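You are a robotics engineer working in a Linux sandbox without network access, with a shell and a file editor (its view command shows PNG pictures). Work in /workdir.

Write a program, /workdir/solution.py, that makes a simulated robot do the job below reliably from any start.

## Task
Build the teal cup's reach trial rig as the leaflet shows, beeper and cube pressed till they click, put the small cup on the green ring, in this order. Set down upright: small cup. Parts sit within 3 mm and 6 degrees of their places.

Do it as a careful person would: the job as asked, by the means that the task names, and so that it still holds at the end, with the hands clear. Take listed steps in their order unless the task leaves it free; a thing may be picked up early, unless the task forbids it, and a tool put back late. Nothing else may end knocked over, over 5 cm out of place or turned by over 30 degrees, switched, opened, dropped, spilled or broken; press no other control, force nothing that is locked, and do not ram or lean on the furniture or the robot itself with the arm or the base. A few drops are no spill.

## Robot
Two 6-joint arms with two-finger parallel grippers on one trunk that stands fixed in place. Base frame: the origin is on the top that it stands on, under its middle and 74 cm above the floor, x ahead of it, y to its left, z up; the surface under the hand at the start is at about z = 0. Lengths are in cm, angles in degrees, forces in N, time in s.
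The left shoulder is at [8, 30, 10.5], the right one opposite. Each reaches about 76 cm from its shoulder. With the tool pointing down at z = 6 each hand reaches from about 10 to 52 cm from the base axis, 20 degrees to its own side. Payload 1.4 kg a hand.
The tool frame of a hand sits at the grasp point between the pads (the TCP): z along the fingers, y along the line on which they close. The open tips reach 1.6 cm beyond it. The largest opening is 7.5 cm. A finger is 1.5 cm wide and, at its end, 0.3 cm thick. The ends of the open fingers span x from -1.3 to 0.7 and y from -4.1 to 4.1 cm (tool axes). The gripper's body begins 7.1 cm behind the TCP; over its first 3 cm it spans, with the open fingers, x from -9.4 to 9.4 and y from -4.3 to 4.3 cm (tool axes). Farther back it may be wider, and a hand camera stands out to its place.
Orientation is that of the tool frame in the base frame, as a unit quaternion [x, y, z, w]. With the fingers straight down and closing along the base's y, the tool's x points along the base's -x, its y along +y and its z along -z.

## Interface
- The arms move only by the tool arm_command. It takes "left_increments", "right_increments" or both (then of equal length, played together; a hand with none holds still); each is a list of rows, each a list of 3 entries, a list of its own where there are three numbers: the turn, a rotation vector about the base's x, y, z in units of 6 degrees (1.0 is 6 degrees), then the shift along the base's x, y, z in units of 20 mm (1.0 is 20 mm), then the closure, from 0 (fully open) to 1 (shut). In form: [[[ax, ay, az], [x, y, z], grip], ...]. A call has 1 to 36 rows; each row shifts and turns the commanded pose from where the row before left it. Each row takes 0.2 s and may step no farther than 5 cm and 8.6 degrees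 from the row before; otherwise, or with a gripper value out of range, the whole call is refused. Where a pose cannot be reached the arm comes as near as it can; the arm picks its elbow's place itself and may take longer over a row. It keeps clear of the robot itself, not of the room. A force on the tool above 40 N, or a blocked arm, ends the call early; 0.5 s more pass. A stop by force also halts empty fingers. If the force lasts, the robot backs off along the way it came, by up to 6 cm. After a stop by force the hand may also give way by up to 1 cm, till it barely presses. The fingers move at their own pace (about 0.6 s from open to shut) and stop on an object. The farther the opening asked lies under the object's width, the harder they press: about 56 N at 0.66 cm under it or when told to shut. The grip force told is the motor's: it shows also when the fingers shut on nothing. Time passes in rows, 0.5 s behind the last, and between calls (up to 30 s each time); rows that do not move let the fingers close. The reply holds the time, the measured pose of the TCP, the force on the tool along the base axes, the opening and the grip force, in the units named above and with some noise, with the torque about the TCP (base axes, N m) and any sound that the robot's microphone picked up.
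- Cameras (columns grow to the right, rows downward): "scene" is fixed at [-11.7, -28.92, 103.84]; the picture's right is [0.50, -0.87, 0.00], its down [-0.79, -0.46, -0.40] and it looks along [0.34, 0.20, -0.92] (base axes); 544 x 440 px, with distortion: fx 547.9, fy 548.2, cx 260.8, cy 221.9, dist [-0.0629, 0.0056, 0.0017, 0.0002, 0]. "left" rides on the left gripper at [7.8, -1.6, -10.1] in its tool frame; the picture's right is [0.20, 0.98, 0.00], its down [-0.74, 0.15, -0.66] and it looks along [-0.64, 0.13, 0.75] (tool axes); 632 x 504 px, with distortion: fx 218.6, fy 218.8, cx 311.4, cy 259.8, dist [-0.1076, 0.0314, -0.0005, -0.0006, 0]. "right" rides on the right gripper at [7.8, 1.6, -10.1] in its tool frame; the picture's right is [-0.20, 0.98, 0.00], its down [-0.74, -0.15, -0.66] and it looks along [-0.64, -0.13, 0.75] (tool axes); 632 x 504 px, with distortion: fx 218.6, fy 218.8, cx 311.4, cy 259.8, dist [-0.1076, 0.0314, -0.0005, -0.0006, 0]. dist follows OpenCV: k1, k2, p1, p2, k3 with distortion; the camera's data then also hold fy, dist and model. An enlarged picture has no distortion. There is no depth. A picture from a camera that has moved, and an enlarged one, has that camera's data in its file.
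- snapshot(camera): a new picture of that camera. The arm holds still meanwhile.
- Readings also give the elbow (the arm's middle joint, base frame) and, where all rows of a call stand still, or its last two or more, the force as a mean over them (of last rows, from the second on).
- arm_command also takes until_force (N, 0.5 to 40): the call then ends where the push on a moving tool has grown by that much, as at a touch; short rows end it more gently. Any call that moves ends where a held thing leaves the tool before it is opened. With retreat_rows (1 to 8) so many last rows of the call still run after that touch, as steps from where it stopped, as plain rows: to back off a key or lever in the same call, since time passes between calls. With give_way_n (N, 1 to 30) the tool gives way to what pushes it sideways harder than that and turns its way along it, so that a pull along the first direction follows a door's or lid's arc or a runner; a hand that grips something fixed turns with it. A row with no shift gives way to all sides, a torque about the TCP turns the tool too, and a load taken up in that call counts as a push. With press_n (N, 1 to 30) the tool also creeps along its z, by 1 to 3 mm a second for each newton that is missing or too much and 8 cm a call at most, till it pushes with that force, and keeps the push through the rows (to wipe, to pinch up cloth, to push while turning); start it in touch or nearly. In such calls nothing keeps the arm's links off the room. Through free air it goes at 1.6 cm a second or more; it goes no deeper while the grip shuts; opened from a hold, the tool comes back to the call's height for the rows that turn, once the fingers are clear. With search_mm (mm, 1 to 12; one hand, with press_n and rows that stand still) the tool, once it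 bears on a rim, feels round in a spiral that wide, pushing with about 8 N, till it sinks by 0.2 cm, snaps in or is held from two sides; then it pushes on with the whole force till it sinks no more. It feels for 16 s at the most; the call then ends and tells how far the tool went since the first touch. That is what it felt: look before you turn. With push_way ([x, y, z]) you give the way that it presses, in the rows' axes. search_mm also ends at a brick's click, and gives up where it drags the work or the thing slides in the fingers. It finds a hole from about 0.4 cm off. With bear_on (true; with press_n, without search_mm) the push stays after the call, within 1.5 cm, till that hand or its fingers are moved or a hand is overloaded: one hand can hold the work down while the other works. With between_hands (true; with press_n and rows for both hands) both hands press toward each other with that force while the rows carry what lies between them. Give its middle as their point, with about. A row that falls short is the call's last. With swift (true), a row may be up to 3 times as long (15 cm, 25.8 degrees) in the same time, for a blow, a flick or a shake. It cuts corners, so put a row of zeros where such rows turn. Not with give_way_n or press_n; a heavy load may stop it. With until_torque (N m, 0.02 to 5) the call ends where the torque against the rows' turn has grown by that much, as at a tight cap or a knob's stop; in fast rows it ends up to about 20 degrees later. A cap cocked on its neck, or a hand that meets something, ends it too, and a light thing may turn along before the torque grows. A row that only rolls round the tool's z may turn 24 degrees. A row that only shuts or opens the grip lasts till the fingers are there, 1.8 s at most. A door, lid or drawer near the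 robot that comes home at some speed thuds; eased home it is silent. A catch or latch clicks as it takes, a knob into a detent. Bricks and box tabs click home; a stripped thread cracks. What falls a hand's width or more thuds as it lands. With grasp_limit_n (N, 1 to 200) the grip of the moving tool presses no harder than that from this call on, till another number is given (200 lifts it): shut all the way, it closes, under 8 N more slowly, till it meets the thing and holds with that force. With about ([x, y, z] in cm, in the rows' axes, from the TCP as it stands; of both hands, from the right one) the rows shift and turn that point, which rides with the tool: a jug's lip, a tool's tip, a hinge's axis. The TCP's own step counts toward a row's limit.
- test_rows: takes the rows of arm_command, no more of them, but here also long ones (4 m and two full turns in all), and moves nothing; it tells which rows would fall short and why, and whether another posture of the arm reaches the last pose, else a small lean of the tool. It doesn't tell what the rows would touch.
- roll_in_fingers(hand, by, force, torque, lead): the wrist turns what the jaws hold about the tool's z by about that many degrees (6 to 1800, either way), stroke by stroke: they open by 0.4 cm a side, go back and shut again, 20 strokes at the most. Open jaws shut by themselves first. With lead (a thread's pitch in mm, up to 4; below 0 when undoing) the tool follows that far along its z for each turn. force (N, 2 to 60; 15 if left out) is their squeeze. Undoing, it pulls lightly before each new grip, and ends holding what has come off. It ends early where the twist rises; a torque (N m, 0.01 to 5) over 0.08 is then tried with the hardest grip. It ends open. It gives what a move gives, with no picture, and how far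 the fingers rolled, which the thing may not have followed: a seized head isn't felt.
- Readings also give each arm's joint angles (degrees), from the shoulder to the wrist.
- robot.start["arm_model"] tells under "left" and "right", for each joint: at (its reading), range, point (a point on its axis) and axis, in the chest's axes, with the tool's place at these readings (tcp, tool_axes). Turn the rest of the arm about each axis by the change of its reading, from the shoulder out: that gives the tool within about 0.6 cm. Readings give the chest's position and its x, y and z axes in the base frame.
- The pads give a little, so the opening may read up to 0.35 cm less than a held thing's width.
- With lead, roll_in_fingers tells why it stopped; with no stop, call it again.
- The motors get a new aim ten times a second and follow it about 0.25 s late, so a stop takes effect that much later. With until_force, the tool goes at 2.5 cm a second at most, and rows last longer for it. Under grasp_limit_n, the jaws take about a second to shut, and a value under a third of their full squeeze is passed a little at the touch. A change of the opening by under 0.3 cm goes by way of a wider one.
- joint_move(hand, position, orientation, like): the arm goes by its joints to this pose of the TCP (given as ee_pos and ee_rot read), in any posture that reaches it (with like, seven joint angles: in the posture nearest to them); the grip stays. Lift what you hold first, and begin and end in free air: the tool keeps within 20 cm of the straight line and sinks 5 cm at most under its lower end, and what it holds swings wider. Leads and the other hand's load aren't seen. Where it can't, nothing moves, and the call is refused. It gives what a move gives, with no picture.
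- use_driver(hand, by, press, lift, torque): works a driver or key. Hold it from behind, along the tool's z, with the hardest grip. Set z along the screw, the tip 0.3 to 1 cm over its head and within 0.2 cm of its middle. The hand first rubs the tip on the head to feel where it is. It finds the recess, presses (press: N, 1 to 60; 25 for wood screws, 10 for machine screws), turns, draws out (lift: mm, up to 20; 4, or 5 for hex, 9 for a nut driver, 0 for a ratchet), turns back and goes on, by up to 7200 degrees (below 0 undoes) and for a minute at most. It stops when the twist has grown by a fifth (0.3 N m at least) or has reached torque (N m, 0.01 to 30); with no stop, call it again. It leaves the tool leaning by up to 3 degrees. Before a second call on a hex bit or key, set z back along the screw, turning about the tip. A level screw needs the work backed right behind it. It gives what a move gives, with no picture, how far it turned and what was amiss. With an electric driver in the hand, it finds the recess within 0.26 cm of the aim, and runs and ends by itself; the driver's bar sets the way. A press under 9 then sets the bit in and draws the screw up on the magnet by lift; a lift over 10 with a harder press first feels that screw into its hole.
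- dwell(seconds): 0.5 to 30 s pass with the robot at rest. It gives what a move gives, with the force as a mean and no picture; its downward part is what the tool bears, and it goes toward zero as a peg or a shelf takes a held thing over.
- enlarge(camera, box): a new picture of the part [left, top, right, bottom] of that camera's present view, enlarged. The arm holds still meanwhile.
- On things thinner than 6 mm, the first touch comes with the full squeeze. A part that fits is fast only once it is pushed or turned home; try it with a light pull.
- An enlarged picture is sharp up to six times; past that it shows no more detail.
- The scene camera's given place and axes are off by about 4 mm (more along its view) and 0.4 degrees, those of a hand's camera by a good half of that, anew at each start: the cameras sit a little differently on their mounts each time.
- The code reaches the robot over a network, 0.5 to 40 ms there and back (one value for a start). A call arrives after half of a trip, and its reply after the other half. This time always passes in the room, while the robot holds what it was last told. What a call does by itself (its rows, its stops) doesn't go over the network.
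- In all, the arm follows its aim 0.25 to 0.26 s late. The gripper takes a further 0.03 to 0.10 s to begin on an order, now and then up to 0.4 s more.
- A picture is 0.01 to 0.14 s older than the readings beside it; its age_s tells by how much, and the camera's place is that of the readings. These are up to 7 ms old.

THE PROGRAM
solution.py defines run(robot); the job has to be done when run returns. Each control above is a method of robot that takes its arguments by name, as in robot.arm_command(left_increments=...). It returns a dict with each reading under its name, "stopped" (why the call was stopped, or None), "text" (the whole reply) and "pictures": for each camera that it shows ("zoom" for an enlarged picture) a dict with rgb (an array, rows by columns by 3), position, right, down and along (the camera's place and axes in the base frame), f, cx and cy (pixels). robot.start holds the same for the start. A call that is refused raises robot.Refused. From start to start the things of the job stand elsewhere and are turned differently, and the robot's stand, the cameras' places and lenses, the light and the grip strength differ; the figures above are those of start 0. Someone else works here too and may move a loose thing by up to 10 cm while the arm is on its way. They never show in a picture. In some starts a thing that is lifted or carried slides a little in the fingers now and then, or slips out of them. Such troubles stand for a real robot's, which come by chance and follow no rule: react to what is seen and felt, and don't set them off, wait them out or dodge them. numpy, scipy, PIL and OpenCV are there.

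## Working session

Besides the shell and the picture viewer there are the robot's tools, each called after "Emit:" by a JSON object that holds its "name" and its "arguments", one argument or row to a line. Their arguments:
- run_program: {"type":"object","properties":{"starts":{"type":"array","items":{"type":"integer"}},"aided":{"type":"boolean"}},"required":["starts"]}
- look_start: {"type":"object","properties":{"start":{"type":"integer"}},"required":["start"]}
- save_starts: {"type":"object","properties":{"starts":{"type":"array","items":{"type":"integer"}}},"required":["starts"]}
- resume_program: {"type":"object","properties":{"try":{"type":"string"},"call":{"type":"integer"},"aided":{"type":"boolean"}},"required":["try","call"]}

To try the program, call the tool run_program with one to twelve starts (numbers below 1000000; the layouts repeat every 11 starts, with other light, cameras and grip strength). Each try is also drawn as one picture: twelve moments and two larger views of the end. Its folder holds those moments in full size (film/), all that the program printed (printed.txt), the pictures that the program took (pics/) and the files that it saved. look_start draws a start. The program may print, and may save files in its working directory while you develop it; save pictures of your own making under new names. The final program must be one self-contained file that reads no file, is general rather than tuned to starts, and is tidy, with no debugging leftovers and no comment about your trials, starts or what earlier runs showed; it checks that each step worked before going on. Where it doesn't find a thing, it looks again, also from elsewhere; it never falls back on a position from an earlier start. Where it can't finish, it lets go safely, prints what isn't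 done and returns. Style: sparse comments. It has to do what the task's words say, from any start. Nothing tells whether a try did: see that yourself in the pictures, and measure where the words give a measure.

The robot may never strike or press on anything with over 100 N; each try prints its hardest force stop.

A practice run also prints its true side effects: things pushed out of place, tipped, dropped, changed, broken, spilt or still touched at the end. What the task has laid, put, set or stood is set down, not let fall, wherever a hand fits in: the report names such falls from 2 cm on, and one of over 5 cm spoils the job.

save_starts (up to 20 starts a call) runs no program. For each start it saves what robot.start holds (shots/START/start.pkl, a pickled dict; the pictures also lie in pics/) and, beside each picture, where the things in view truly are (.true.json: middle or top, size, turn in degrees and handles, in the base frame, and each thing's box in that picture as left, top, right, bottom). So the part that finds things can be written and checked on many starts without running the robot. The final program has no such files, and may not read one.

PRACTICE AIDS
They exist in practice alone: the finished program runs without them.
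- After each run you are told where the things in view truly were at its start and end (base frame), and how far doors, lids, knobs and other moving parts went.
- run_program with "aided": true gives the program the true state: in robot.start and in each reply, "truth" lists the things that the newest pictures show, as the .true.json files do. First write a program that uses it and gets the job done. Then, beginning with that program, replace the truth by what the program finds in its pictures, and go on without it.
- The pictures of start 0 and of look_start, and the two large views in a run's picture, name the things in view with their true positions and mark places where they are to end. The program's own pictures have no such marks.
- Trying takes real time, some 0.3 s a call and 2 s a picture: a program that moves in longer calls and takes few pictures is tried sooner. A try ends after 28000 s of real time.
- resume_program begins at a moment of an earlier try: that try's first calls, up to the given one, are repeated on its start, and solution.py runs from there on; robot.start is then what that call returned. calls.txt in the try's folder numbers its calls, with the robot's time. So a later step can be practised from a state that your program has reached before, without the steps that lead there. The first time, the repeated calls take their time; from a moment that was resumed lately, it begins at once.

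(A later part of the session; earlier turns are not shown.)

```bash
cd /workdir; cat src/d_arm.py src/e_world.py
```

```text
# ---------------------------------------------------------------- the arm

JOINTS = [0, 1, 3, 4, 5, 6]
TRAIL = np.array([0.16, 0.15, 0.45, 0.34, 0.33, 0.31])      # degrees by which friction lets a joint trail its command
SHOULDER_TRAIL = np.array([0, 0.06, 0, 0, 0, 0])            # and more for each N m on the shoulder
DROOP = np.array([0, 0, -0.3, 0.15, 0, 0])                  # degrees to be added to a command in any case
STIFFNESS = np.array([80, 80, 80, 10, 10, 10]) * DEG        # N m per degree
LOADS = np.triu(np.tile([1.3, 1.0, 0.5, 1.0], (4, 1))) * 0.0981

# What the readings don't show: joint offsets, sag per N m, the foot's place, and a remainder that changes with posture.
OFFSET, SAG, FOOT, REST = slice(0, 6), slice(6, 10), slice(10, 16), slice(16, 22)
ERROR_MEAN = np.r_[np.zeros(6), 0.05, -0.1, 0.6, 0.65, np.zeros(12)]
ERROR_SIGMA = np.r_[np.full(6, 2.0), 0.15, 0.2, 0.4, 0.5, spread(0.5, 0.7), spread(0.15, 0.35)]


def reading_pose(reply, hand="right"):
    T = frame(reply[hand + "_ee_pos"])
    T[:3, :3] = Rotation.from_quat(reply[hand + "_ee_rot"]).as_matrix()
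    return T


def increments(poses, closure):
    steps = twist_between(poses[:-1], poses[1:])
    return [[(step[3:] / DEG / 6).tolist(), (step[:3] / 2).tolist(), float(closure)] for step in steps]


class Kinematics:
    """Joint angles are in degrees, as read; all methods also take stacks of them."""

    def __init__(self, start):
        model, chest = start["arm_model"]["right"], np.array(start["chest position"])
        self.home = np.array(model["at"])[JOINTS]
        self.low, self.high = (np.array(model["range"])[JOINTS] + [1.2, -1.2]).T
        self.points, self.axes = np.array(model["point"])[JOINTS] + chest, np.array(model["axis"])[JOINTS]
        self.axes /= norm(self.axes)[:, None]
        self.tool = frame(np.array(model["tcp"]) + chest)
        self.tool[:3, :3] = Rotation.from_matrix(np.transpose(model["tool_axes"])).as_matrix()
        self.error = ERROR_MEAN.copy()

    def chain(self, q):
        """The joints' places and axes, and the tool's pose, as the robot reckons them."""
        links = np.zeros(q.shape + (4, 4)) + np.eye(4)
        links[..., :3, :3] = turn(self.axes * (q - self.home)[..., None] * DEG)
        links[..., :3, 3] = self.points - apply(links, self.points)
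        for j in range(1, 6):
            links[..., j, :, :] = links[..., j - 1, :, :] @ links[..., j, :, :]
        return apply(links, self.points), (links[..., :3, :3] @ self.axes[..., None])[..., 0], links[..., 5, :, :] @ self.tool

    def torque(self, q):
        """What the arm's weight puts on its four middle joints."""
        points, axes, T = self.chain(q)
        masses = np.concatenate([(points[..., 1:4, :] + points[..., 2:5, :]) / 2, apply(T, [-4, 0, -12])[..., None, :]], -2)
        levers = masses[..., None, :, :] - points[..., 1:5, None, :]
        return ((np.cross(UP, levers) * axes[..., 1:5, None, :]).sum(-1) * LOADS).sum(-1)

    def true_chain(self, q, error=None):
        """The joints' places and axes, and the tool's pose, where they really are."""
        error = self.error if error is None else error
        bent = q + error[..., OFFSET]
        bent[..., 1:5] += error[..., SAG] * self.torque(q)
        points, axes, T = self.chain(bent)
        foot = nudged(frame(self.points[0]), error[..., FOOT]) @ frame(-self.points[0])
        return apply(foot[..., None, :, :], points), axes @ np.swapaxes(foot[..., :3, :3], -1, -2), nudged(foot @ T, error[..., REST])

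    def pose(self, q, error=None):
        return self.true_chain(q, error)[2]

    @staticmethod
    def jacobian(points, axes, at):
        return np.swapaxes(np.concatenate([np.cross(axes, at[..., None, :] - points), axes], -1), -1, -2) * DEG

    def solve(self, targets, tip=(0, 0, 0), start=None):
        """Joint angles for tool poses, and how far they miss. Out of reach, the tool leans to keep its point tip in place."""
        shift = frame(tip)
        targets = targets @ shift
        if start is None:
            way = targets[..., :2, 3] - self.points[0, :2]
            bearing = np.arctan2(way[..., 1], way[..., 0]) / DEG
            yaw = np.arctan2(-targets[..., 0, 1], targets[..., 1, 1]) / DEG
            start = np.stack(np.broadcast_arrays(bearing, 20.0, 90.0, 70.0, 90.0, wrap(bearing - yaw)), -1)
        q = np.clip(start + np.zeros(targets.shape[:-2] + (6,)), self.low, self.high)
        weight = np.array([1, 1, 1, 2.5, 2.5, 6])
        for _ in range(25):
            points, axes, T = self.true_chain(q)
            miss = twist_between(T @ shift, targets)
            J = self.jacobian(points, axes, apply(T, tip)) * weight[:, None]
            push = ((miss * weight)[..., None] * J).sum(-2)
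            free = ~((q >= self.high) & (push > 0) | (q <= self.low) & (push < 0))
            J = J * free[..., None, :]
            step = np.linalg.solve(np.swapaxes(J, -1, -2) @ J + 1e-5 * np.eye(6), (push * free)[..., None])[..., 0]
            if np.abs(step).max() < 0.005:
                break
            q = np.clip(q + step / np.maximum(1, np.abs(step).max(-1, keepdims=True) / 20), self.low, self.high)
        return q, norm(miss[..., :3]) + 10 * norm(miss[..., 3:])


class Arm(Kinematics):
    """Moves the right arm, allowing for the friction in its soft joints."""

    SUBSETS = (np.arange(1, 64)[:, None] >> np.arange(6)) & 1

    def __init__(self, robot):
        super().__init__(robot.start)
        self.robot, self.closure, self.clicked, self.snags = robot, 0.0, False, []
        self.read(robot.start)
        self.aim, self.bias = self.q.copy(), DROOP

    def read(self, reply):
        """Joint angles from all the rounded readings together."""
        q = np.array(reply["right_joint angles"])[JOINTS]
        points, axes, T = self.chain(q)
        noise = spread(0.012, 0.06)
        J = self.jacobian(points, axes, T[:3, 3]) / noise[:, None]
        self.q = q + np.linalg.solve(J.T @ J + np.eye(6) / 0.035 ** 2, J.T @ (twist_between(T, reading_pose(reply)) / noise))
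        self.opening, self.stopped = reply["right_grip_width"], reply.get("stopped")
        self.clicked |= any(word in str(reply.get("heard")) for word in ("snap", "click"))

    @property
    def now(self):
        return self.pose(self.q)

    def command(self, aims, stride=3.0, rests=1, **options):
        """Leads the commanded joint angles through aims."""
        rows = [self.aim]
        for aim in aims:
            between = self.chain(np.linspace(rows[-1], aim, 9))[2]
            steps = twist_between(between[:-1], between[1:])
            count = np.ceil(8 * max(norm(steps[:, :3]).max() / stride, norm(steps[:, 3:]).max() / DEG / min(7.5, 2.5 * stride), 1e-6))
            rows.extend(np.linspace(rows[-1], aim, int(count) + 1)[1:])
        rows = np.array(rows + rows[-1:] * rests)
        for first in range(0, len(rows) - 1, 36):
            part = rows[first:first + 37]
            self.read(self.robot.arm_command(right_increments=increments(self.chain(part)[2], self.closure), **options))
            self.aim = part[-1]
            if self.stopped:
                self.aim = self.q + self.bias
                return

    def follow(self, path, stride=3.0, free=True, rests=1, learning=0.6):
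        """Moves through joint angles, with each command far enough ahead to overcome friction."""
        path = np.clip(path, self.low, self.high)
        steps = np.diff(np.vstack([self.q, path]), axis=0)
        leads = np.sign(steps) * (np.abs(steps) > 0.02) * (TRAIL + SHOULDER_TRAIL * np.abs(self.torque(path)[:, :1]))
        self.command(path + self.bias + leads, stride, rests)
        if not free:
            return
        if self.stopped:
            raise Trouble(f"the arm was stopped: {self.stopped}")
        self.bias = self.bias + learning * np.clip(path[-1] - self.q, -1, 1) * (leads[-1] != 0)
        if np.abs(self.bias).max() > 2 or norm(twist_between(self.now, self.pose(path[-1]))[:3]) > 1.5:
            self.snags.append(self.q)
            self.bias = DROOP
            raise Trouble("the arm was held up")

    def back_off(self, height):
        """Rises into free air, where the readings tell anew what the motors are aiming at."""
        self.straight(raised(self.now, height), stride=1.0, free=False)
        self.aim = self.q + self.bias

    def straight(self, target, tip=(0, 0, 0), stride=1.5, free=True):
        """Moves the tool's point tip along a straight line."""
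        start = self.now @ frame(tip)
        twist = twist_between(start, target @ frame(tip))
        count = int(np.ceil(max(norm(twist[:3]) / stride, norm(twist[3:]) / DEG / 4, 1e-6)))
        shares = np.r_[0.05 / max(norm(twist[:3]), 0.5), np.arange(1, count + 1) / count]
        poses = nudged(start, shares[:, None] * twist) @ inverse(frame(tip))
        self.follow(self.solve(poses, tip, self.q)[0], 1.2 * stride, free)

    def nudge(self, target, tip, tolerance, free=True):
        """One step toward a nearby pose by the fewest joints that will do, since each joint that slips adds scatter."""
        points, axes, T = self.true_chain(self.q)
        miss = twist_between(T @ frame(tip), target @ frame(tip)) / tolerance
        J = self.jacobian(points, axes, apply(T, tip)) / tolerance[:, None] * self.SUBSETS[:, None]
        steps = np.linalg.solve(np.swapaxes(J, 1, 2) @ J + 0.05 * np.eye(6), (miss @ J)[..., None])[..., 0]
        steps = np.clip(self.q + steps, self.low, self.high) * self.SUBSETS - self.q * self.SUBSETS
        cost = norm(miss - (J @ steps[..., None])[..., 0]) ** 2 + 0.07 ** 2 * (J ** 2).sum((1, 2))
        self.follow([self.q + steps[cost.argmin()]], 0.5, free, rests=3, learning=0.35)

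    def settle(self, target, tip, tolerance, tries=7):
        """Works the tool to within tolerance of a nearby pose, or of the nearest that it can reach."""
        target = self.pose(self.solve(target, tip, self.q)[0])
        for attempt in range(tries + 1):
            miss = norm(twist_between(self.now @ frame(tip), target @ frame(tip)) / tolerance)
            if miss < 1 + 0.1 * attempt or attempt == tries or self.clicked:
                return
            self.nudge(target, tip, tolerance)

    def push(self, force, tip, seconds=0.4):
        """Bears on what the tool's point tip touches with that force, and with none in other directions."""
        points, axes, T = self.true_chain(self.q)
        torque = np.asarray(force) @ self.jacobian(points, axes, apply(T, tip))[:3] / DEG / 100
        aim = np.clip(self.q + self.bias + torque / STIFFNESS, self.low - 1, self.high + 1)
        self.command([aim], 1.0, int(seconds / 0.2))

    def jaws(self, opening, **options):
        self.closure = np.clip(1 - opening / 7.5, 0, 1)
        self.command([], rests=2, **options)


# ---------------------------------------------------------------- what is where

ANCHORS = {"base": slice(22, 25), "board": slice(25, 28)}
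PLANAR = [0, 1, 5]
WORK_AREA = np.array([[7.0, -75.0], [41.0, 28.0]])
IN_HAND = spread([0.15, 0.03, 0.15], [0.3, 1.5, 0.3])
ENOUGH = dict(base=0.5, board=0.0, beeper=0.4, post=0.35, screen=0.4, rail=0.4, cube=0.35, cup=0.25)
CONVINCING = 0.2
RESTS = dict(beeper=(0, 180, 90), post=(0, 90), cube=(0, 90), cup=(0, 90))     # tilts at which a part may come to lie
SAME_OUTLINE = dict(beeper=[(180, 0)], cup=[(180, 0)], cube=[(180, 0), (90, 0), (90, 90), (90, 180), (90, 270)])


def about(thing, pivot):
    """The matrix that turns twists about a pivot into twists about a thing's origin."""
    return np.block([[np.eye(3), np.cross(pivot - thing.place, np.eye(3)).T], [np.zeros((3, 3)), np.eye(3)]])


def planar(shift, yaw):
    return spread([shift, shift, 0], [0, 0, yaw])


class World:
    """The things on the table and the arm's errors, kept up to date by a Kalman filter on fits to hand camera pictures."""

    def __init__(self, robot, arm):
        self.robot, self.arm = robot, arm
        self.things, self.held, self.grip = {}, None, None
        self.covariance = np.diag(np.r_[ERROR_SIGMA, np.full(6, 1e-4)] ** 2)
        self.last_q, self.views = arm.q, [View(robot.start["pictures"]["right"])]
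        self.eye = inverse(reading_pose(robot.start)) @ self.views[0].told

    @property
    def camera(self):
        return self.arm.now @ self.eye

    def calibrate(self, views):
        """Finds where the camera really sits on the hand, from the fingers in its pictures."""
        tool, solids = tool_frame((0, 0, 50)), hand_shape(self.arm.opening, paint="dark")
        fingers = Thing("fingers", tool, solids[:2] + solids[3:5] + solids[6:])
        fit = Fit(views, tool @ self.eye, [fingers], [fingers], {"camera": np.diag(spread(0.2, 0.2))}, {}).search().refine()
        if fit.support(fingers)[0] > 0.3:
            self.eye = inverse(tool) @ fit.camera

    def take(self, thing, grasp):
        """The pads centre a thing and square it; only within their plane does it keep its offset from the grasp."""
        offset = twist_between(inverse(grasp), inverse(self.arm.now) @ thing.pose)
        thing.carrier, self.held, self.grip = "camera", thing, nudged(inverse(grasp), offset * [1, 0, 1, 0, 1, 0])

    def leave(self, carrier=None):
        self.carry()
        self.held.carrier, self.held = carrier, None

    def carry(self):
        if self.held:
            self.held.pose = self.arm.now @ self.grip

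    def put(self, thing, pose):
        for rider in self.things.values():
            if rider.carrier is thing:
                rider.pose = pose @ inverse(thing.pose) @ rider.pose
        thing.pose = pose

    def unsettle(self, name, shift, yaw):
        self.covariance[ANCHORS[name], ANCHORS[name]] += np.diag(planar(shift, yaw)[PLANAR] ** 2)

    def ground(self, place):
        for name, top in (("board", BOARD_TOP), ("base", PLATE_TOP)):
            under = self.things.get(name)
            if under and (np.abs(apply(inverse(under.pose), place)[:2]) < under.high[:2]).all():
                return top
        return 0.0

    def standing(self, thing):
        return frame((*thing.centre[:2], self.ground(thing.centre)), yaw_of(thing.pose))

    def snapshot(self):
        kept = 0.97 * np.exp(-norm(self.arm.q - self.last_q) / 30)
        self.arm.error[REST] *= kept
        self.covariance[REST] *= kept
        self.covariance[:, REST] *= kept
        self.covariance[REST, REST] += np.diag((1 - kept ** 2) * ERROR_SIGMA[REST] ** 2)
        self.last_q, self.views = self.arm.q, [View(self.robot.snapshot(camera="right")["pictures"]["right"])]

    def enlarge(self, points):
        """Adds an enlarged picture of these points to the latest snapshot."""
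        view = self.views[0]
        pixels = np.clip(view.project(apply(inverse(self.camera), points)), 0, view.size)
        low, high = pixels.min(0), pixels.max(0)
        size = view.size * np.clip(((high - low + 24) / view.size).max(), 0.2, 0.7)
        corner = np.clip((low + high - size) / 2, 0, view.size - size)
        reply = self.robot.enlarge(camera="right", box=[int(v) for v in (*corner, *(corner + size))])
        self.views.append(View(reply["pictures"]["zoom"]))

    def hand(self):
        return Thing("hand", self.arm.now, hand_shape(self.arm.opening, 0.08), "camera")

    def fit(self, used, own):
        """A fit to the latest pictures, ready to be run, with the filter's doubts as its shared errors."""
        self.carry()
        root = np.linalg.cholesky(self.covariance + 1e-12 * np.eye(28))
        probes = self.arm.pose(np.tile(self.arm.q, (22, 1)), self.arm.error + 1e-4 * np.eye(22)) @ self.eye
        shared = {"camera": twist_between(self.camera, probes).T / 1e-4 @ root[:22]}
        shared.update({self.things[name]: np.eye(6)[:, PLANAR] @ root[rows] for name, rows in ANCHORS.items() if name in self.things})
        fit = Fit(self.views, self.camera, [*self.things.values(), self.hand()], used, shared, own)
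        fit.root = root
        return fit

    def accept(self, fit):
        self.arm.error = self.arm.error + fit.root[:22] @ fit.state[:28]
        self.arm.error[REST] += twist_between(self.arm.now, fit.camera @ inverse(self.eye))
        self.covariance = fit.root @ np.linalg.inv(fit.information)[:28, :28] @ fit.root.T
        if self.held:
            self.grip = inverse(self.arm.now) @ self.held.pose

    @staticmethod
    def margin(fit, thing, taken=None):
        """By how much the pictures show more of a thing than is needed to believe in it."""
        share, count = fit.support(thing, taken)
        return share - ENOUGH[thing.kind] if count > 8 else -1.0

    def confirm(self, needed, own, helpers=(), wider=None, search=True):
        """Refits things near where they should be, with the wider doubts too if the match is poor.

        If the pictures don't bear them out, nothing is changed and the answer is False.
        """
        best = 0.0, None, None
        for doubts in [own, {**own, **wider}] if wider else [own]:
            fit = self.fit([*needed, *helpers], doubts)
            fit = fit.search().refine() if search else fit.refine((8, 5, 3, 2))
            margin = min(self.margin(fit, thing) for thing in needed)
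            if margin > best[0]:
                best = margin + 0.05, fit, fit.state
            fit.undo()
            if margin > CONVINCING:
                break
        _, fit, state = best
        if fit:
            fit.set(state)
            self.accept(fit)
        return fit is not None

    def take_bearings(self, without=None):
        """Corrects the camera's pose by the things that are still where they were."""
        marks = [t for t in self.things.values() if t is not self.held and t.kind != "cup"]
        marks = [t for t in marks if without is None or without not in (t, t.carrier)]
        fit = self.fit(marks, {t: planar(0.05, 0.3) for t in marks if t.kind not in ANCHORS}).search().refine()
        share, count = np.transpose([fit.support(t) for t in marks])
        if share @ count > 0.45 * max(count.sum(), 40):
            self.accept(fit)
        else:
            fit.undo()

    def in_hand(self, scale=1.0):
        """The ways in which the held thing may have shifted between the pads."""
        self.carry()
        return about(self.held, self.arm.now[:3, 3]) @ np.kron(np.eye(2), self.arm.now[:3, :3]) * IN_HAND * scale

    def follow_slide(self):
        """Finds in the latest snapshot how far the held thing has slid down between the pads."""
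        first, down, results = self.grip, self.arm.now[2, :3] * [-1, 0, -1], []
        for slide in 0.3 * np.arange(-1, 11):
            self.grip = frame(slide * down) @ first
            fit = self.fit([self.held], {self.held: self.in_hand(0.8)}).refine((4, 2))
            share, count = fit.support(self.held)
            results.append((share * (count > 8) - 0.04 * (slide != 0), slide))
        share, slide = max(results)
        self.grip = frame(slide * down * (share > 0.7 * ENOUGH[self.held.kind])) @ first
        self.carry()

    def grounded(self, thing, pose):
        """The pose at which a thing looks the same in the snapshot, and rests on what is beneath it."""
        ray = apply(pose, thing.middle) - self.camera[:3, 3]
        gap = min(point[2] - self.ground(point) for point in apply(pose, hull_points(thing)))
        return frame(-ray * gap / ray[2]) @ pose

    def tell_faces(self, thing):
        """Tries the other ways in which a thing may lie with much the same outline. True if another face is up."""
        options, results = [(thing.pose, 4.0), (self.grounded(thing, thing.levelled()), 0.5)], []
        for k, way in enumerate([(0, 0)] + SAME_OUTLINE.get(thing.kind, [])):
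            for pose, tilt in options:
                thing.pose = pose @ thing.tipped(*way)
                doubt = about(thing, thing.centre) * spread([0.3, 0.3, 0.1 + tilt / 20], [tilt, tilt, 4])
                share, count = self.fit([thing], {thing: doubt}).search().refine((9, 5, 3, 2)).support(thing)
                results.append(((share - ENOUGH[thing.kind] + 0.02 * (k == 0) - 0.01 * tilt) * count, k > 0, thing.pose))
        _, other, thing.pose = max(results, key=lambda result: result[0])
        return other

    def guesses(self, thing, group, area, others):
        """Poses of a thing that the colours in the snapshot suggest, the likeliest first."""
        flat = [t for t in others if t.kind in ANCHORS]
        maps, found = paint_maps(self.views[0], self.camera, [t for t in others if t not in flat] + [self.hand()], flat), []
        height, tilt = PLATE_TOP * (thing.kind not in ANCHORS), 22 * thing.strayed
        bounds = np.c_[area, [0, height], [-tilt, tilt], [-tilt, tilt], [-180, 180]]
        for rest in map(thing.at_rest, RESTS.get(thing.kind, [0]) if thing.strayed else [0]):
            at_origin = [Thing(t.name, rest @ inverse(thing.pose) @ t.pose) for t in group]
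            for score, move in likely_poses(self.views[0], self.camera, maps, at_origin, *bounds, 5):
                found.append((score, self.grounded(thing, move @ rest) if height else move))
        return [pose for _, pose in sorted(found, key=lambda pair: -pair[0])]

    def seek(self, thing, group=None, reach=np.inf):
        """Searches the snapshot, within reach of its last place, for a thing or for the group of things that stand on it."""
        group, area = group or [thing], np.clip(thing.centre[:2] + [[-reach], [reach]], *WORK_AREA)
        poses, covariance = {t: t.pose for t in self.things.values()}, self.covariance.copy()
        others = [t for t in poses if t not in group and thing not in (t, t.carrier)]
        own, least, taken = {t: planar(0.1, 0.5) for t in group if t is not thing}, 0.1, None
        if thing.kind in ANCHORS:
            self.unsettle(thing.name, 0.8, 3.0)
            least = 0.0
        elif thing.strayed:
            taken = KDTree(Outline(self.views[0], self.camera, others, range(len(others)), 1.5).pixels)
        best = -1.0, None, None
        for pose in self.guesses(thing, group, area, others):
            self.put(thing, pose)
            if thing.kind not in ANCHORS:
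                own[thing] = about(thing, thing.centre) * (spread([0.6, 0.6, 0.4], [5, 5, 7]) if thing.strayed else planar(0.8, 6))
            fit = self.fit(group + [thing], own).search().refine()
            margins = np.array([self.margin(fit, t, taken) for t in group])
            if (margins > least).mean() > 0.5 and np.median(margins) > best[0]:
                best = np.median(margins), fit, fit.state
            for t, old in poses.items():
                t.pose = old
            if best[0] > CONVINCING:
                break
        _, fit, state = best
        if not fit:
            self.covariance = covariance
            return False
        fit.set(state)
        self.accept(fit)
        return True
```

```bash
cd /workdir; cat src/f_plan.py; sed -n 1,250p src/g_job.py
```

```text
# ---------------------------------------------------------------- keeping clear

ROUND = ("beeper", "cup")
# Middle and half sizes of what is not surveyed: the robot's own feet and mast, the table, and its far side.
FIXTURES = [((0, 0, 0), (5.5, 5.5, 3)), ((0, 0, 0), (2, 2, 90)), ((6, -30, 0), (4.5, 4.5, 12)), ((6, 30, 0), (6, 6, 40)),
            ((0, 0, -5), (200, 200, 5)), ((60, 0, 0), (19, 200, 8)), ((65, 0, 0), (20, 200, 27))]
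UPPER_ARM_RADIUS = 3.6


def hand_balls(opening):
    """The gripper and its camera as balls in the tool frame: x, y, z, radius."""
    balls = [(x, y, -7.7, 1.6) for x in (-8.5, -5.9, -3.1, -0.5) for y in (-3, 0, 3)]
    balls += [(-8, 0, -10, 2.2), (-4.4, 0, -11, 3.4), (-4.4, 0, -14, 3.6), (-4.4, 0, -17.5, 4.0)]
    balls += [(8.4, 1.7, -10.8, 2.6), (4.5, 1.2, -11.2, 1.2), (2.3, 0.8, -11.4, 1.2), (0, 0.5, -11.7, 1.2)]
    for z in (1.35, 0.4, -0.8, -2.0, -3.2, -4.4, -5.8):
        front, inner, outer = (np.interp(-z, -FINGER[:, 0], FINGER[:, k]) for k in (1, 3, 4))
        radius = max(0.25, (outer - inner) / 2)
        heel = np.interp(z, (-4.8, 1.56), (-9.9, -0.5))
        balls += [(x, side * (opening / 2 + inner + radius), z, radius) for side in (-1, 1)
                  for x in np.linspace(front - radius, heel + radius, int((front - heel) / 1.6) + 2)]
    return np.array(balls)


def hull_points(thing):
    counts = np.ceil((thing.high - thing.low) / 1.8).astype(int) + 1
    points = np.stack(np.meshgrid(*map(np.linspace, thing.low, thing.high, counts)), -1).reshape(-1, 3)
    points = points[((points == thing.low) | (points == thing.high)).any(1)]
    if thing.kind in ROUND:
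        points[:, :2] /= np.maximum(1, norm(points[:, :2]) / thing.high[0])[:, None]
    return points


class Planner:
    def __init__(self, arm, world):
        self.arm, self.world = arm, world

    def boxes(self, without):
        """Obstacles as boxes: frames, half sizes and the rounding of their upright edges."""
        boxes = [(frame(middle), half, 0) for middle, half in FIXTURES]
        for thing in self.world.things.values():
            if thing is not self.world.held and thing is not without:
                for part in thing.solids if thing.kind in ANCHORS else [thing]:
                    low, high = (thing.low, thing.high) if part is thing else (part.corners.min(0), part.corners.max(0))
                    rounded = thing.kind in ROUND or isinstance(part, Tube)
                    boxes.append((thing.pose @ frame((low + high) / 2), (high - low) / 2, rounded * (high - low)[0] / 2))
        return [np.array(column, np.float32) for column in zip(*boxes)]

    def clearances(self, q, opening, without=None):
        """For a stack of postures, how far the arm and what it holds stay from each obstacle."""
        balls = hand_balls(opening)
        if self.world.held:
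            load = apply(self.world.grip, hull_points(self.world.held))
            balls = np.vstack([balls, np.c_[load, np.zeros(len(load))]])
        points, _, T = self.arm.true_chain(q)
        links = np.concatenate([np.linspace(points[:, 2], points[:, 3], 6, axis=1), points[:, 4:5]], 1)
        centres = np.concatenate([apply(T[:, None], balls[:, :3]), links], 1).astype(np.float32)
        radii = np.r_[balls[:, 3], np.full(links.shape[1], 3.8)]
        gaps = []
        for pose, half, rounding in zip(*self.boxes(without)):
            out = np.abs((centres - pose[:3, 3]) @ pose[:3, :3]) - half
            side = np.hypot(*np.maximum(out[..., :2] + rounding, 0).T).T - rounding + np.minimum(out[..., :2].max(-1) + rounding, 0)
            gap = np.hypot(np.maximum(side, 0), np.maximum(out[..., 2], 0)) + np.minimum(np.maximum(side, out[..., 2]), 0)
            gaps.append((gap - radii).min(1))
        upper_arm, out = points[:, 2:3] - points[:, 1:2], centres[:, :len(balls)] - points[:, 1:2]
        along = np.clip((out * upper_arm).sum(-1) / norm(upper_arm) ** 2, 0, 1)
        gaps.append((norm(out - along[..., None] * upper_arm) - UPPER_ARM_RADIUS - balls[:, 3]).min(1))
        return np.transpose(gaps)

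    def rate(self, poses, opening, tip=(0, 0, 0), without=None):
        """Postures for tool poses, and a cost for falling short, nearing a joint's limit or crowding something."""
        q, miss = self.arm.solve(poses, tip)
        margin = np.minimum(q - self.arm.low, self.arm.high - q)
        gaps = self.clearances(q.reshape(-1, 6), opening, without).reshape(miss.shape + (-1,))
        crowding = (np.maximum(1.3 - gaps, 0) ** 2).sum(-1) + 20 * np.maximum(0.15 - gaps, 0).max(-1)
        crowding += sum(2 * np.exp(-(norm(q - snag) / 20) ** 2) for snag in self.arm.snags)
        return q, 3 * miss + (np.maximum(1 - margin / 8, 0) ** 2).sum(-1) + crowding

    def route(self, goal, opening):
        """Joint angles that lead to goal clear of everything: straight there if possible, else by one or two detours."""
        start = self.arm.q
        gaps = self.clearances(np.array([start, goal]), opening)
        if gaps[1].min() < -0.5:
            raise Trouble("there is no room for the hand")
        needed = np.minimum(gaps.min(0), 1.8) - 0.2

        def shortfall(path):
            ends = np.vstack([start, path])
            samples = np.vstack([np.linspace(a, b, int(np.abs(b - a).max() / 2) + 3) for a, b in zip(ends, ends[1:])])
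            return (needed - self.clearances(samples, opening)).max()

        best = shortfall([goal]), [goal]
        if best[0] <= 0:
            return best[1]
        random = np.random.default_rng(4)
        shares = np.sort(random.choice([0, 0, 0.25, 0.5, 0.75, 1, 1], (400, 2)), axis=1)
        poses = self.arm.pose(start + shares[..., None] * (goal - start))
        scale = random.uniform(0.1, 1, (400, 1, 1))
        shifts = (random.normal(size=(400, 1, 6)) + 0.4 * random.normal(size=(400, 2, 6))) * scale * spread([7, 7, 0], [0, 0, 15])
        shifts[..., 2] = np.maximum(random.uniform(8, 27, (400, 1)) - poses[..., 2, 3], 0)
        vias, _ = self.arm.solve(nudged(poses, shifts), start=start + shares[..., None] * (goal - start))
        paths = np.concatenate([vias, np.tile(goal, (400, 1, 1))], 1)
        free = (self.clearances(vias.reshape(-1, 6), opening) >= needed).all(1).reshape(-1, 2).all(1)
        length = norm(np.diff(paths, axis=1, prepend=np.tile(start, (400, 1, 1)))).sum(1)
        for path in paths[free][np.argsort(length[free])]:
            best = min(best, (shortfall(path), path), key=lambda pair: pair[0])
            if best[0] <= 0:
                break
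        if best[0] > 0.7:
            raise Trouble("no clear way was found for the arm")
        return best[1]

    def viewpoints(self, spot):
        """Postures from which the hand camera looks down on a spot, best first and each from another side."""
        poses = np.array([tool_frame((0, 0, height + spot[2] / 2), yaw, lean)
                          for yaw in range(-90, 121, 30) for lean in (-10, 0, 15, 30, 45) for height in (17.5, 21)])
        eyes, rays = apply(poses, self.world.eye[:3, 3]) - spot[2] * UP, poses[:, :3, :3] @ np.array([-0.2, 0, 1])
        poses[:, :2, 3] = spot[:2] - (eyes - rays * eyes[:, 2:] / rays[:, 2:])[:, :2]
        q, cost = self.rate(poses, self.arm.opening)
        cost = (cost + norm(q - self.arm.q) / 150 + norm(rays[:, :2]) + 0.5 * np.abs(poses[:, 0, 1])).reshape(8, -1)
        q = q.reshape(8, -1, 6)[np.arange(8), cost.argmin(1)]
        return q[np.argsort(cost.min(1))]

    def free_spots(self, thing, count=12):
        """Level places between the things of the job with the most room round them."""
        places = np.array([t.place for t in self.world.things.values() if t is not thing])
        grid = np.stack(np.meshgrid(np.arange(14, 31), np.arange(places[:, 1].min(), places[:, 1].max()), [0]), -1).reshape(-1, 3)
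        around = (norm(thing.high[:2]) + 1) * np.array([(0, 0, 0), (1, 0, 0), (0, 1, 0), (-1, 0, 0), (0, -1, 0)])
        heights = np.array([[self.world.ground(point) for point in spot + around] for spot in grid])
        grid = (grid + heights[:, :1] * UP)[np.ptp(heights, axis=1) == 0]
        room = np.full(len(grid), np.inf)
        for pose, half, _ in zip(*self.boxes(thing)):
            gap = norm(np.maximum(np.abs(apply(inverse(pose), grid)) - half, 0)[:, :2])
            room = np.minimum(room, np.where(pose[2, 3] + half[2] > grid[:, 2] + 0.1, gap, np.inf))
        spots = []
        for spot in grid[np.argsort(-room)][:(room > norm(around[1])).sum()]:
            if len(spots) < count and all(norm(spot - other) > 5 for other in spots):
                spots.append(spot)
        return spots


# ---------------------------------------------------------------- the job

@dataclass
class Part:
    grip_height: float      # of the pads above the underside
    width: float            # between the pads
    leans: tuple            # of the hand, the best liked first
    period: int             # the turn after which the part looks the same
    lift: float             # that frees it from where it stands
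    slide: float            # between the pads that calls for a new grip; none for parts that would topple outside a holder
    entry: float            # the height over its place at which it meets its seat
    force: float            # that brings it home; none if it is just set down
    clicks: bool = False
    squeeze: float = 200


PARTS = dict(
    beeper=Part(2.55, 3.92, (0, 10, -10), 15, 2.5, 0.7, 0.6, 10, clicks=True),
    post=Part(7.6, 2.0, (25, 15, 35, 5, -5), 90, 3.0, np.inf, 2.2, 10),
    screen=Part(5.0, 0.45, (15, 25, 5, -5, 35), 180, 3.2, np.inf, 8.8, 5),
    rail=Part(2.05, 2.85, (10, 0, 20, -10, 30), 180, 3.0, 0.7, 1.03, 12),
    cube=Part(2.3, 3.6, (15, 25, 5, 35, -5), 90, 3.0, 1.2, 1.2, 10, clicks=True),
    cup=Part(5.6, 6.6, (20, 30, 10, 0, 40, -10), 15, 3.5, 1.2, 0.55, 0, squeeze=18))
SURVEY = np.array([[22, y, 0] for y in (-30, -2, -52, 14)], float)
CLEAR = 3.5                 # the height of the grasp point over a part at which the fingertips are well clear of it
TURNING = 0.55              # the cost of mounting a part turned against the way it lies in the kit


class Job:
    def __init__(self, robot):
        self.robot, self.arm = robot, Arm(robot)
        self.world = World(robot, self.arm)
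        self.planner, self.things = Planner(self.arm, self.world), self.world.things
        self.sockets, self.done = {}, []
        self.origin = self.rest = self.turn = None

    # ---- moving and looking

    def park_left_arm(self):
        start = reading_pose(self.robot.start, "left")
        shoulder = frame((6, 30, 0))
        poses = [raised(start, 3 * k) for k in range(2)]
        poses += [shoulder @ frame(yaw=5 * k) @ inverse(shoulder) @ poses[-1] for k in range(1, 8)]
        self.robot.arm_command(left_increments=increments(np.array(poses), 0))

    def travel(self, q, opening=None):
        if opening is not None:
            self.arm.closure = 1 - opening / 7.5
        self.arm.follow(self.planner.route(q, max(self.arm.opening, opening or 0)))

    def look_at(self, spot, rank):
        self.travel(self.planner.viewpoints(spot)[rank])
        self.world.snapshot()

    def survey(self):
        """Finds the base, the board with the parts on it, and the cup."""
        world = self.world
        first = world.views[0]
        for rank in range(3):
            for spot in SURVEY:
                self.look_at(spot, rank)
                if first:
                    world.calibrate([first, world.views[0]])
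                    first = None
                self.recognise()
                if all(name in self.things for name in ("base", "board", "cup")):
                    return
        raise Trouble("not found: " + ", ".join(name for name in ("base", "board", "cup") if name not in self.things))

    def recognise(self):
        if "base" in self.things:
            self.world.confirm([self.things["base"]], {})
        for name in ("base", "board", "cup"):
            if name not in self.things:
                thing = Thing(name, frame((0, 0, 0)))
                parts = [Thing(n, frame((*at, BOARD_TOP)), carrier=thing) for n, at in KIT.items()] if name == "board" else []
                self.things.update({t.name: t for t in [thing] + parts})
                if not self.world.seek(thing, [part for part in parts if part.kind != "post"]):
                    for t in [thing] + parts:
                        del self.things[t.name]

    def find(self, thing):
        """Looks for a thing that isn't where it was: in the latest picture first, then from other places."""
        thing.carrier, thing.strayed = None, thing.kind not in ANCHORS
        looks = [(thing.centre, rank) for rank in range(3)] + [(spot, 0) for spot in SURVEY]
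        while True:
            self.world.take_bearings(thing)
            if self.world.seek(thing):
                return
            if not looks:
                raise Lost(f"the {thing.name} was not found")
            self.look_at(*looks.pop(0))

    def see_loose(self, thing):
        """Measures a part in the latest snapshot. False if it turned out to be elsewhere, or another way up."""
        world = self.world
        helpers = [t for t in self.things.values() if t is not thing and norm(t.place - thing.place) < 22 and t.kind != "cup"]
        own = {t: planar(0.05, 0.3) for t in helpers if t.kind not in ANCHORS}
        height, tilt = (0.2, 2.0) if thing.strayed else (0.03, 1.0 if thing.kind in ("post", "screen") else 0.3)
        own[thing] = spread([0.3, 0.3, height], [tilt, tilt, 2.0])
        if not world.confirm([thing], own, helpers, {thing: own[thing] * [3.5, 3.5, 2.5, 2.5, 2.5, 2.5]}):
            self.find(thing)
            return False
        world.enlarge(apply(thing.pose, hull_points(thing)))
        world.confirm([thing], {**own, thing: own[thing] * 0.4}, helpers, search=False)
        return not (thing.strayed and world.tell_faces(thing))

    def examine(self, thing):
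        """Finds out from above how a part lies that has fallen or been moved."""
        for rank in (0, 0, 1, 2, 3):
            self.look_at(thing.centre, rank)
            if self.see_loose(thing):
                break
        else:
            raise Trouble(f"the {thing.name} was not seen clearly")
        standing = self.world.standing(thing)
        if tilt_of(thing.pose) < 3 and norm(standing[:3, 3] - thing.place) < 0.35:
            thing.pose, thing.strayed = standing, False

    def see_held(self):
        """Measures the part in the hand, which may have slid."""
        world, held = self.world, self.world.held
        self.keep_hold()
        world.snapshot()
        world.follow_slide()
        return world.confirm([held], {held: world.in_hand()}, wider={held: world.in_hand(4)})

    def see_seat(self):
        """Measures the held part against the rig. False if the base had to be looked for elsewhere."""
        world, base, held = self.world, self.things["base"], self.world.held
        if not self.see_held():
            raise Trouble(f"the {held.name} is not seen in the hand")
        own = {t: self.play(t) for t in self.mounted}
        if not world.confirm([base], {**own, held: world.in_hand(0.5)}, [held, *self.mounted]):
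            self.find(base)
            return False
        foot = hull_points(held)
        foot = foot[foot[:, 2] < 2.5]
        world.enlarge(np.vstack([apply(held.pose, foot), apply(raised(held.pose, -2), foot)]))
        world.confirm([base, held], {**own, held: world.in_hand(0.6)}, self.mounted, search=False)
        return True

    @property
    def mounted(self):
        return [thing for thing in self.things.values() if thing.carrier is self.things["base"]]

    @staticmethod
    def play(thing):
        """How a mounted part may sit."""
        if thing.kind == "cup":
            return spread([0.15, 0.15, 0.01], 0.1)
        return spread(0.03, [0.6, 0.6, 1.0]) if thing.kind == "post" else spread([0.1, 0.1, 0.05], 0.5)

    # ---- where the parts belong

    def seat(self, thing):
        base = self.things["base"].pose
        if thing.kind in ("beeper", "cup"):
            return base @ frame((*(BEEPER_SEAT if thing.kind == "beeper" else CUP_SEAT), PLATE_TOP))
        if thing.kind == "post":
            return base @ frame((self.sockets[thing.name] * POST_X, POST_Y, PLATE_TOP))
        if thing.kind == "cube":
            return self.things["rail"].pose @ frame((0, 0, 1.8))
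        left, right = (apply(self.things[name].pose, POST_LENGTH * UP) for name in sorted(self.sockets, key=self.sockets.get))
        return frame((left + right) / 2 - PARTS[thing.kind].entry * UP, np.arctan2(*(right - left)[1::-1]) / DEG)

    # ---- picking up

    def choose_grasp(self, thing):
        """The tool's pose in the part's frame that suits both where it stands and where it goes."""
        part, seat = PARTS[thing.kind], self.seat(thing)
        grasps = np.array([[tool_frame((0, 0, part.grip_height), yaw, lean) @ frame((0.2, 0, 0))
                            for yaw in range(0, 360, part.period)] for lean in part.leans])
        opening, top = min(7.5, part.width + 2), thing.high[2] - part.grip_height + CLEAR
        q, there = self.planner.rate(thing.pose @ grasps, opening)
        there += 0.3 * self.planner.rate(raised(thing.pose, max(top, part.lift)) @ grasps, opening)[1]
        seated, here = self.planner.rate(seat @ grasps, opening - 0.6, without=thing)
        here += self.planner.rate(raised(seat, part.entry + 0.3) @ grasps, part.width, without=thing)[1]
        cost = there[:, :, None] + here[:, None, :] + np.abs(q[:, :, None, 5] - seated[:, None, :, 5]) / 300
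        cost += (np.abs(q[..., 5]) / 300 + 0.15 * np.arange(len(part.leans))[:, None])[..., None]
        cost += TURNING * (thing.kind not in ROUND) * (1 - np.eye(grasps.shape[1]))
        lean, yaw, _ = np.unravel_index(cost.argmin(), cost.shape)
        return grasps[lean, yaw]

    def choose_righting(self, thing):
        """A grasp on a fallen part, and a pose on a free spot that is a quarter turn nearer to upright.

        Where there is no room to lean the hand, the part is first moved into the open as it lies.
        """
        part, rate = PARTS[thing.kind], self.planner.rate
        opening, is_post = min(7.5, part.width + 2), thing.kind == "post"
        likes = np.array([thing.pose @ thing.tipped(end) @ frame(yaw=yaw)
                          for end in ((0, 180) if is_post else (0,)) for yaw in range(0, 360, part.period)])
        likes = likes[(np.abs(likes[:, 2, 1]) < np.abs(likes[:, 2, 1]).min() + 0.15) & (likes[:, 2, 0] < 0.15)]
        short = frame((0, 0, min(0, thing.middle[2] - 2, thing.high[0] - 2)))
        grasps = np.array([tool_frame(thing.middle, yaw, lean) @ short for yaw in (0, 180) for lean in range(-180, 180, 4)])
        picks = likes[:, None] @ grasps
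        there = np.full(picks.shape[:2], np.inf)
        there[picks[..., 2, 2] < -0.6] = rate(picks[picks[..., 2, 2] < -0.6], opening)[1]
        places = np.array([frame(spot, yaw) for spot in self.planner.free_spots(thing) for yaw in range(0, 360, 30)])
        spares = np.array((0,) if is_post else (0, 8, 16))      # degrees that the part tips by itself when let go

        def downward(tilt, limit=0.4):
            return (thing.at_rest(tilt) @ grasps)[:, 2, 2] < -limit

        lying, best = 180 if tilt_of(thing.pose) > 135 and not is_post else 90, (20.0, None, None, None)
        in_the_open = self.rest is not None and norm(apply(self.rest, thing.middle) - thing.centre) < 1.5
        for tilt, penalty in ((lying - 90, 0), (lying, 12 if in_the_open else 5)):
            if tilt and penalty < best[0]:
                later = grasps[downward(tilt, 0.6) & downward(tilt - 90 + spares[-1])][::2]
                penalty += rate((places @ thing.at_rest(tilt))[:, None] @ later, opening, without=thing)[1].min(1)[:, None]
            rests = places[:, None] @ np.array([thing.at_rest(tilt + spare) for spare in spares])
            pick_cost = np.where(downward(tilt + spares[-1]), there.min(0), np.inf)
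            for k in np.argsort(pick_cost)[:20]:
                if pick_cost[k] + np.min(penalty) + 1 < best[0]:
                    cost = pick_cost[k] + rate(rests @ grasps[k], opening, without=thing)[1] + spares / 10 + penalty
                    if cost.min() < best[0]:
                        best = cost.min(), likes[there[:, k].argmin()], grasps[k], rests.reshape(-1, 4, 4)[cost.argmin()]
        _, like, grasp, rest = best
        if like is None:
            raise Lost(f"the {thing.name} lies where the hand cannot get at it")
        thing.pose = like
        return grasp, rest

    def scout(self, thing):
        """Looks at a part from high over its grasp, to learn the arm's errors there before the fingers come near."""
        self.travel(self.arm.solve(raised(thing.pose @ self.choose_grasp(thing), 11))[0])
        self.world.snapshot()
        self.world.take_bearings()

    def close_in(self, thing, grasp):
        """Brings the open fingers round a part. False if it wasn't where it had been seen."""
        arm, world = self.arm, self.world
        tolerance = spread([0.1, 0.1, 0.12], [0.8, 0.8, 1.0])

        def target(height=0.0):
            return raised(thing.pose if tilt_of(thing.pose) > 7 else frame(thing.place, yaw_of(thing.pose)), height) @ grasp

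        above, expected = thing.top + CLEAR - target()[2, 3], thing.centre
        self.travel(arm.solve(target(above))[0], min(7.5, PARTS[thing.kind].width + 2.2))
        world.snapshot()
        if not self.see_loose(thing) or norm(thing.centre - expected) > 1.0:
            return False
        arm.straight(target(above - 1.4))
        arm.settle(target(above - 1.4), (0, 0, 0), 2 * tolerance, 3)
        arm.straight(target())
        world.snapshot()
        if not world.confirm([thing], {thing: planar(0.15, 1.0)}, [self.things["board"]]):
```

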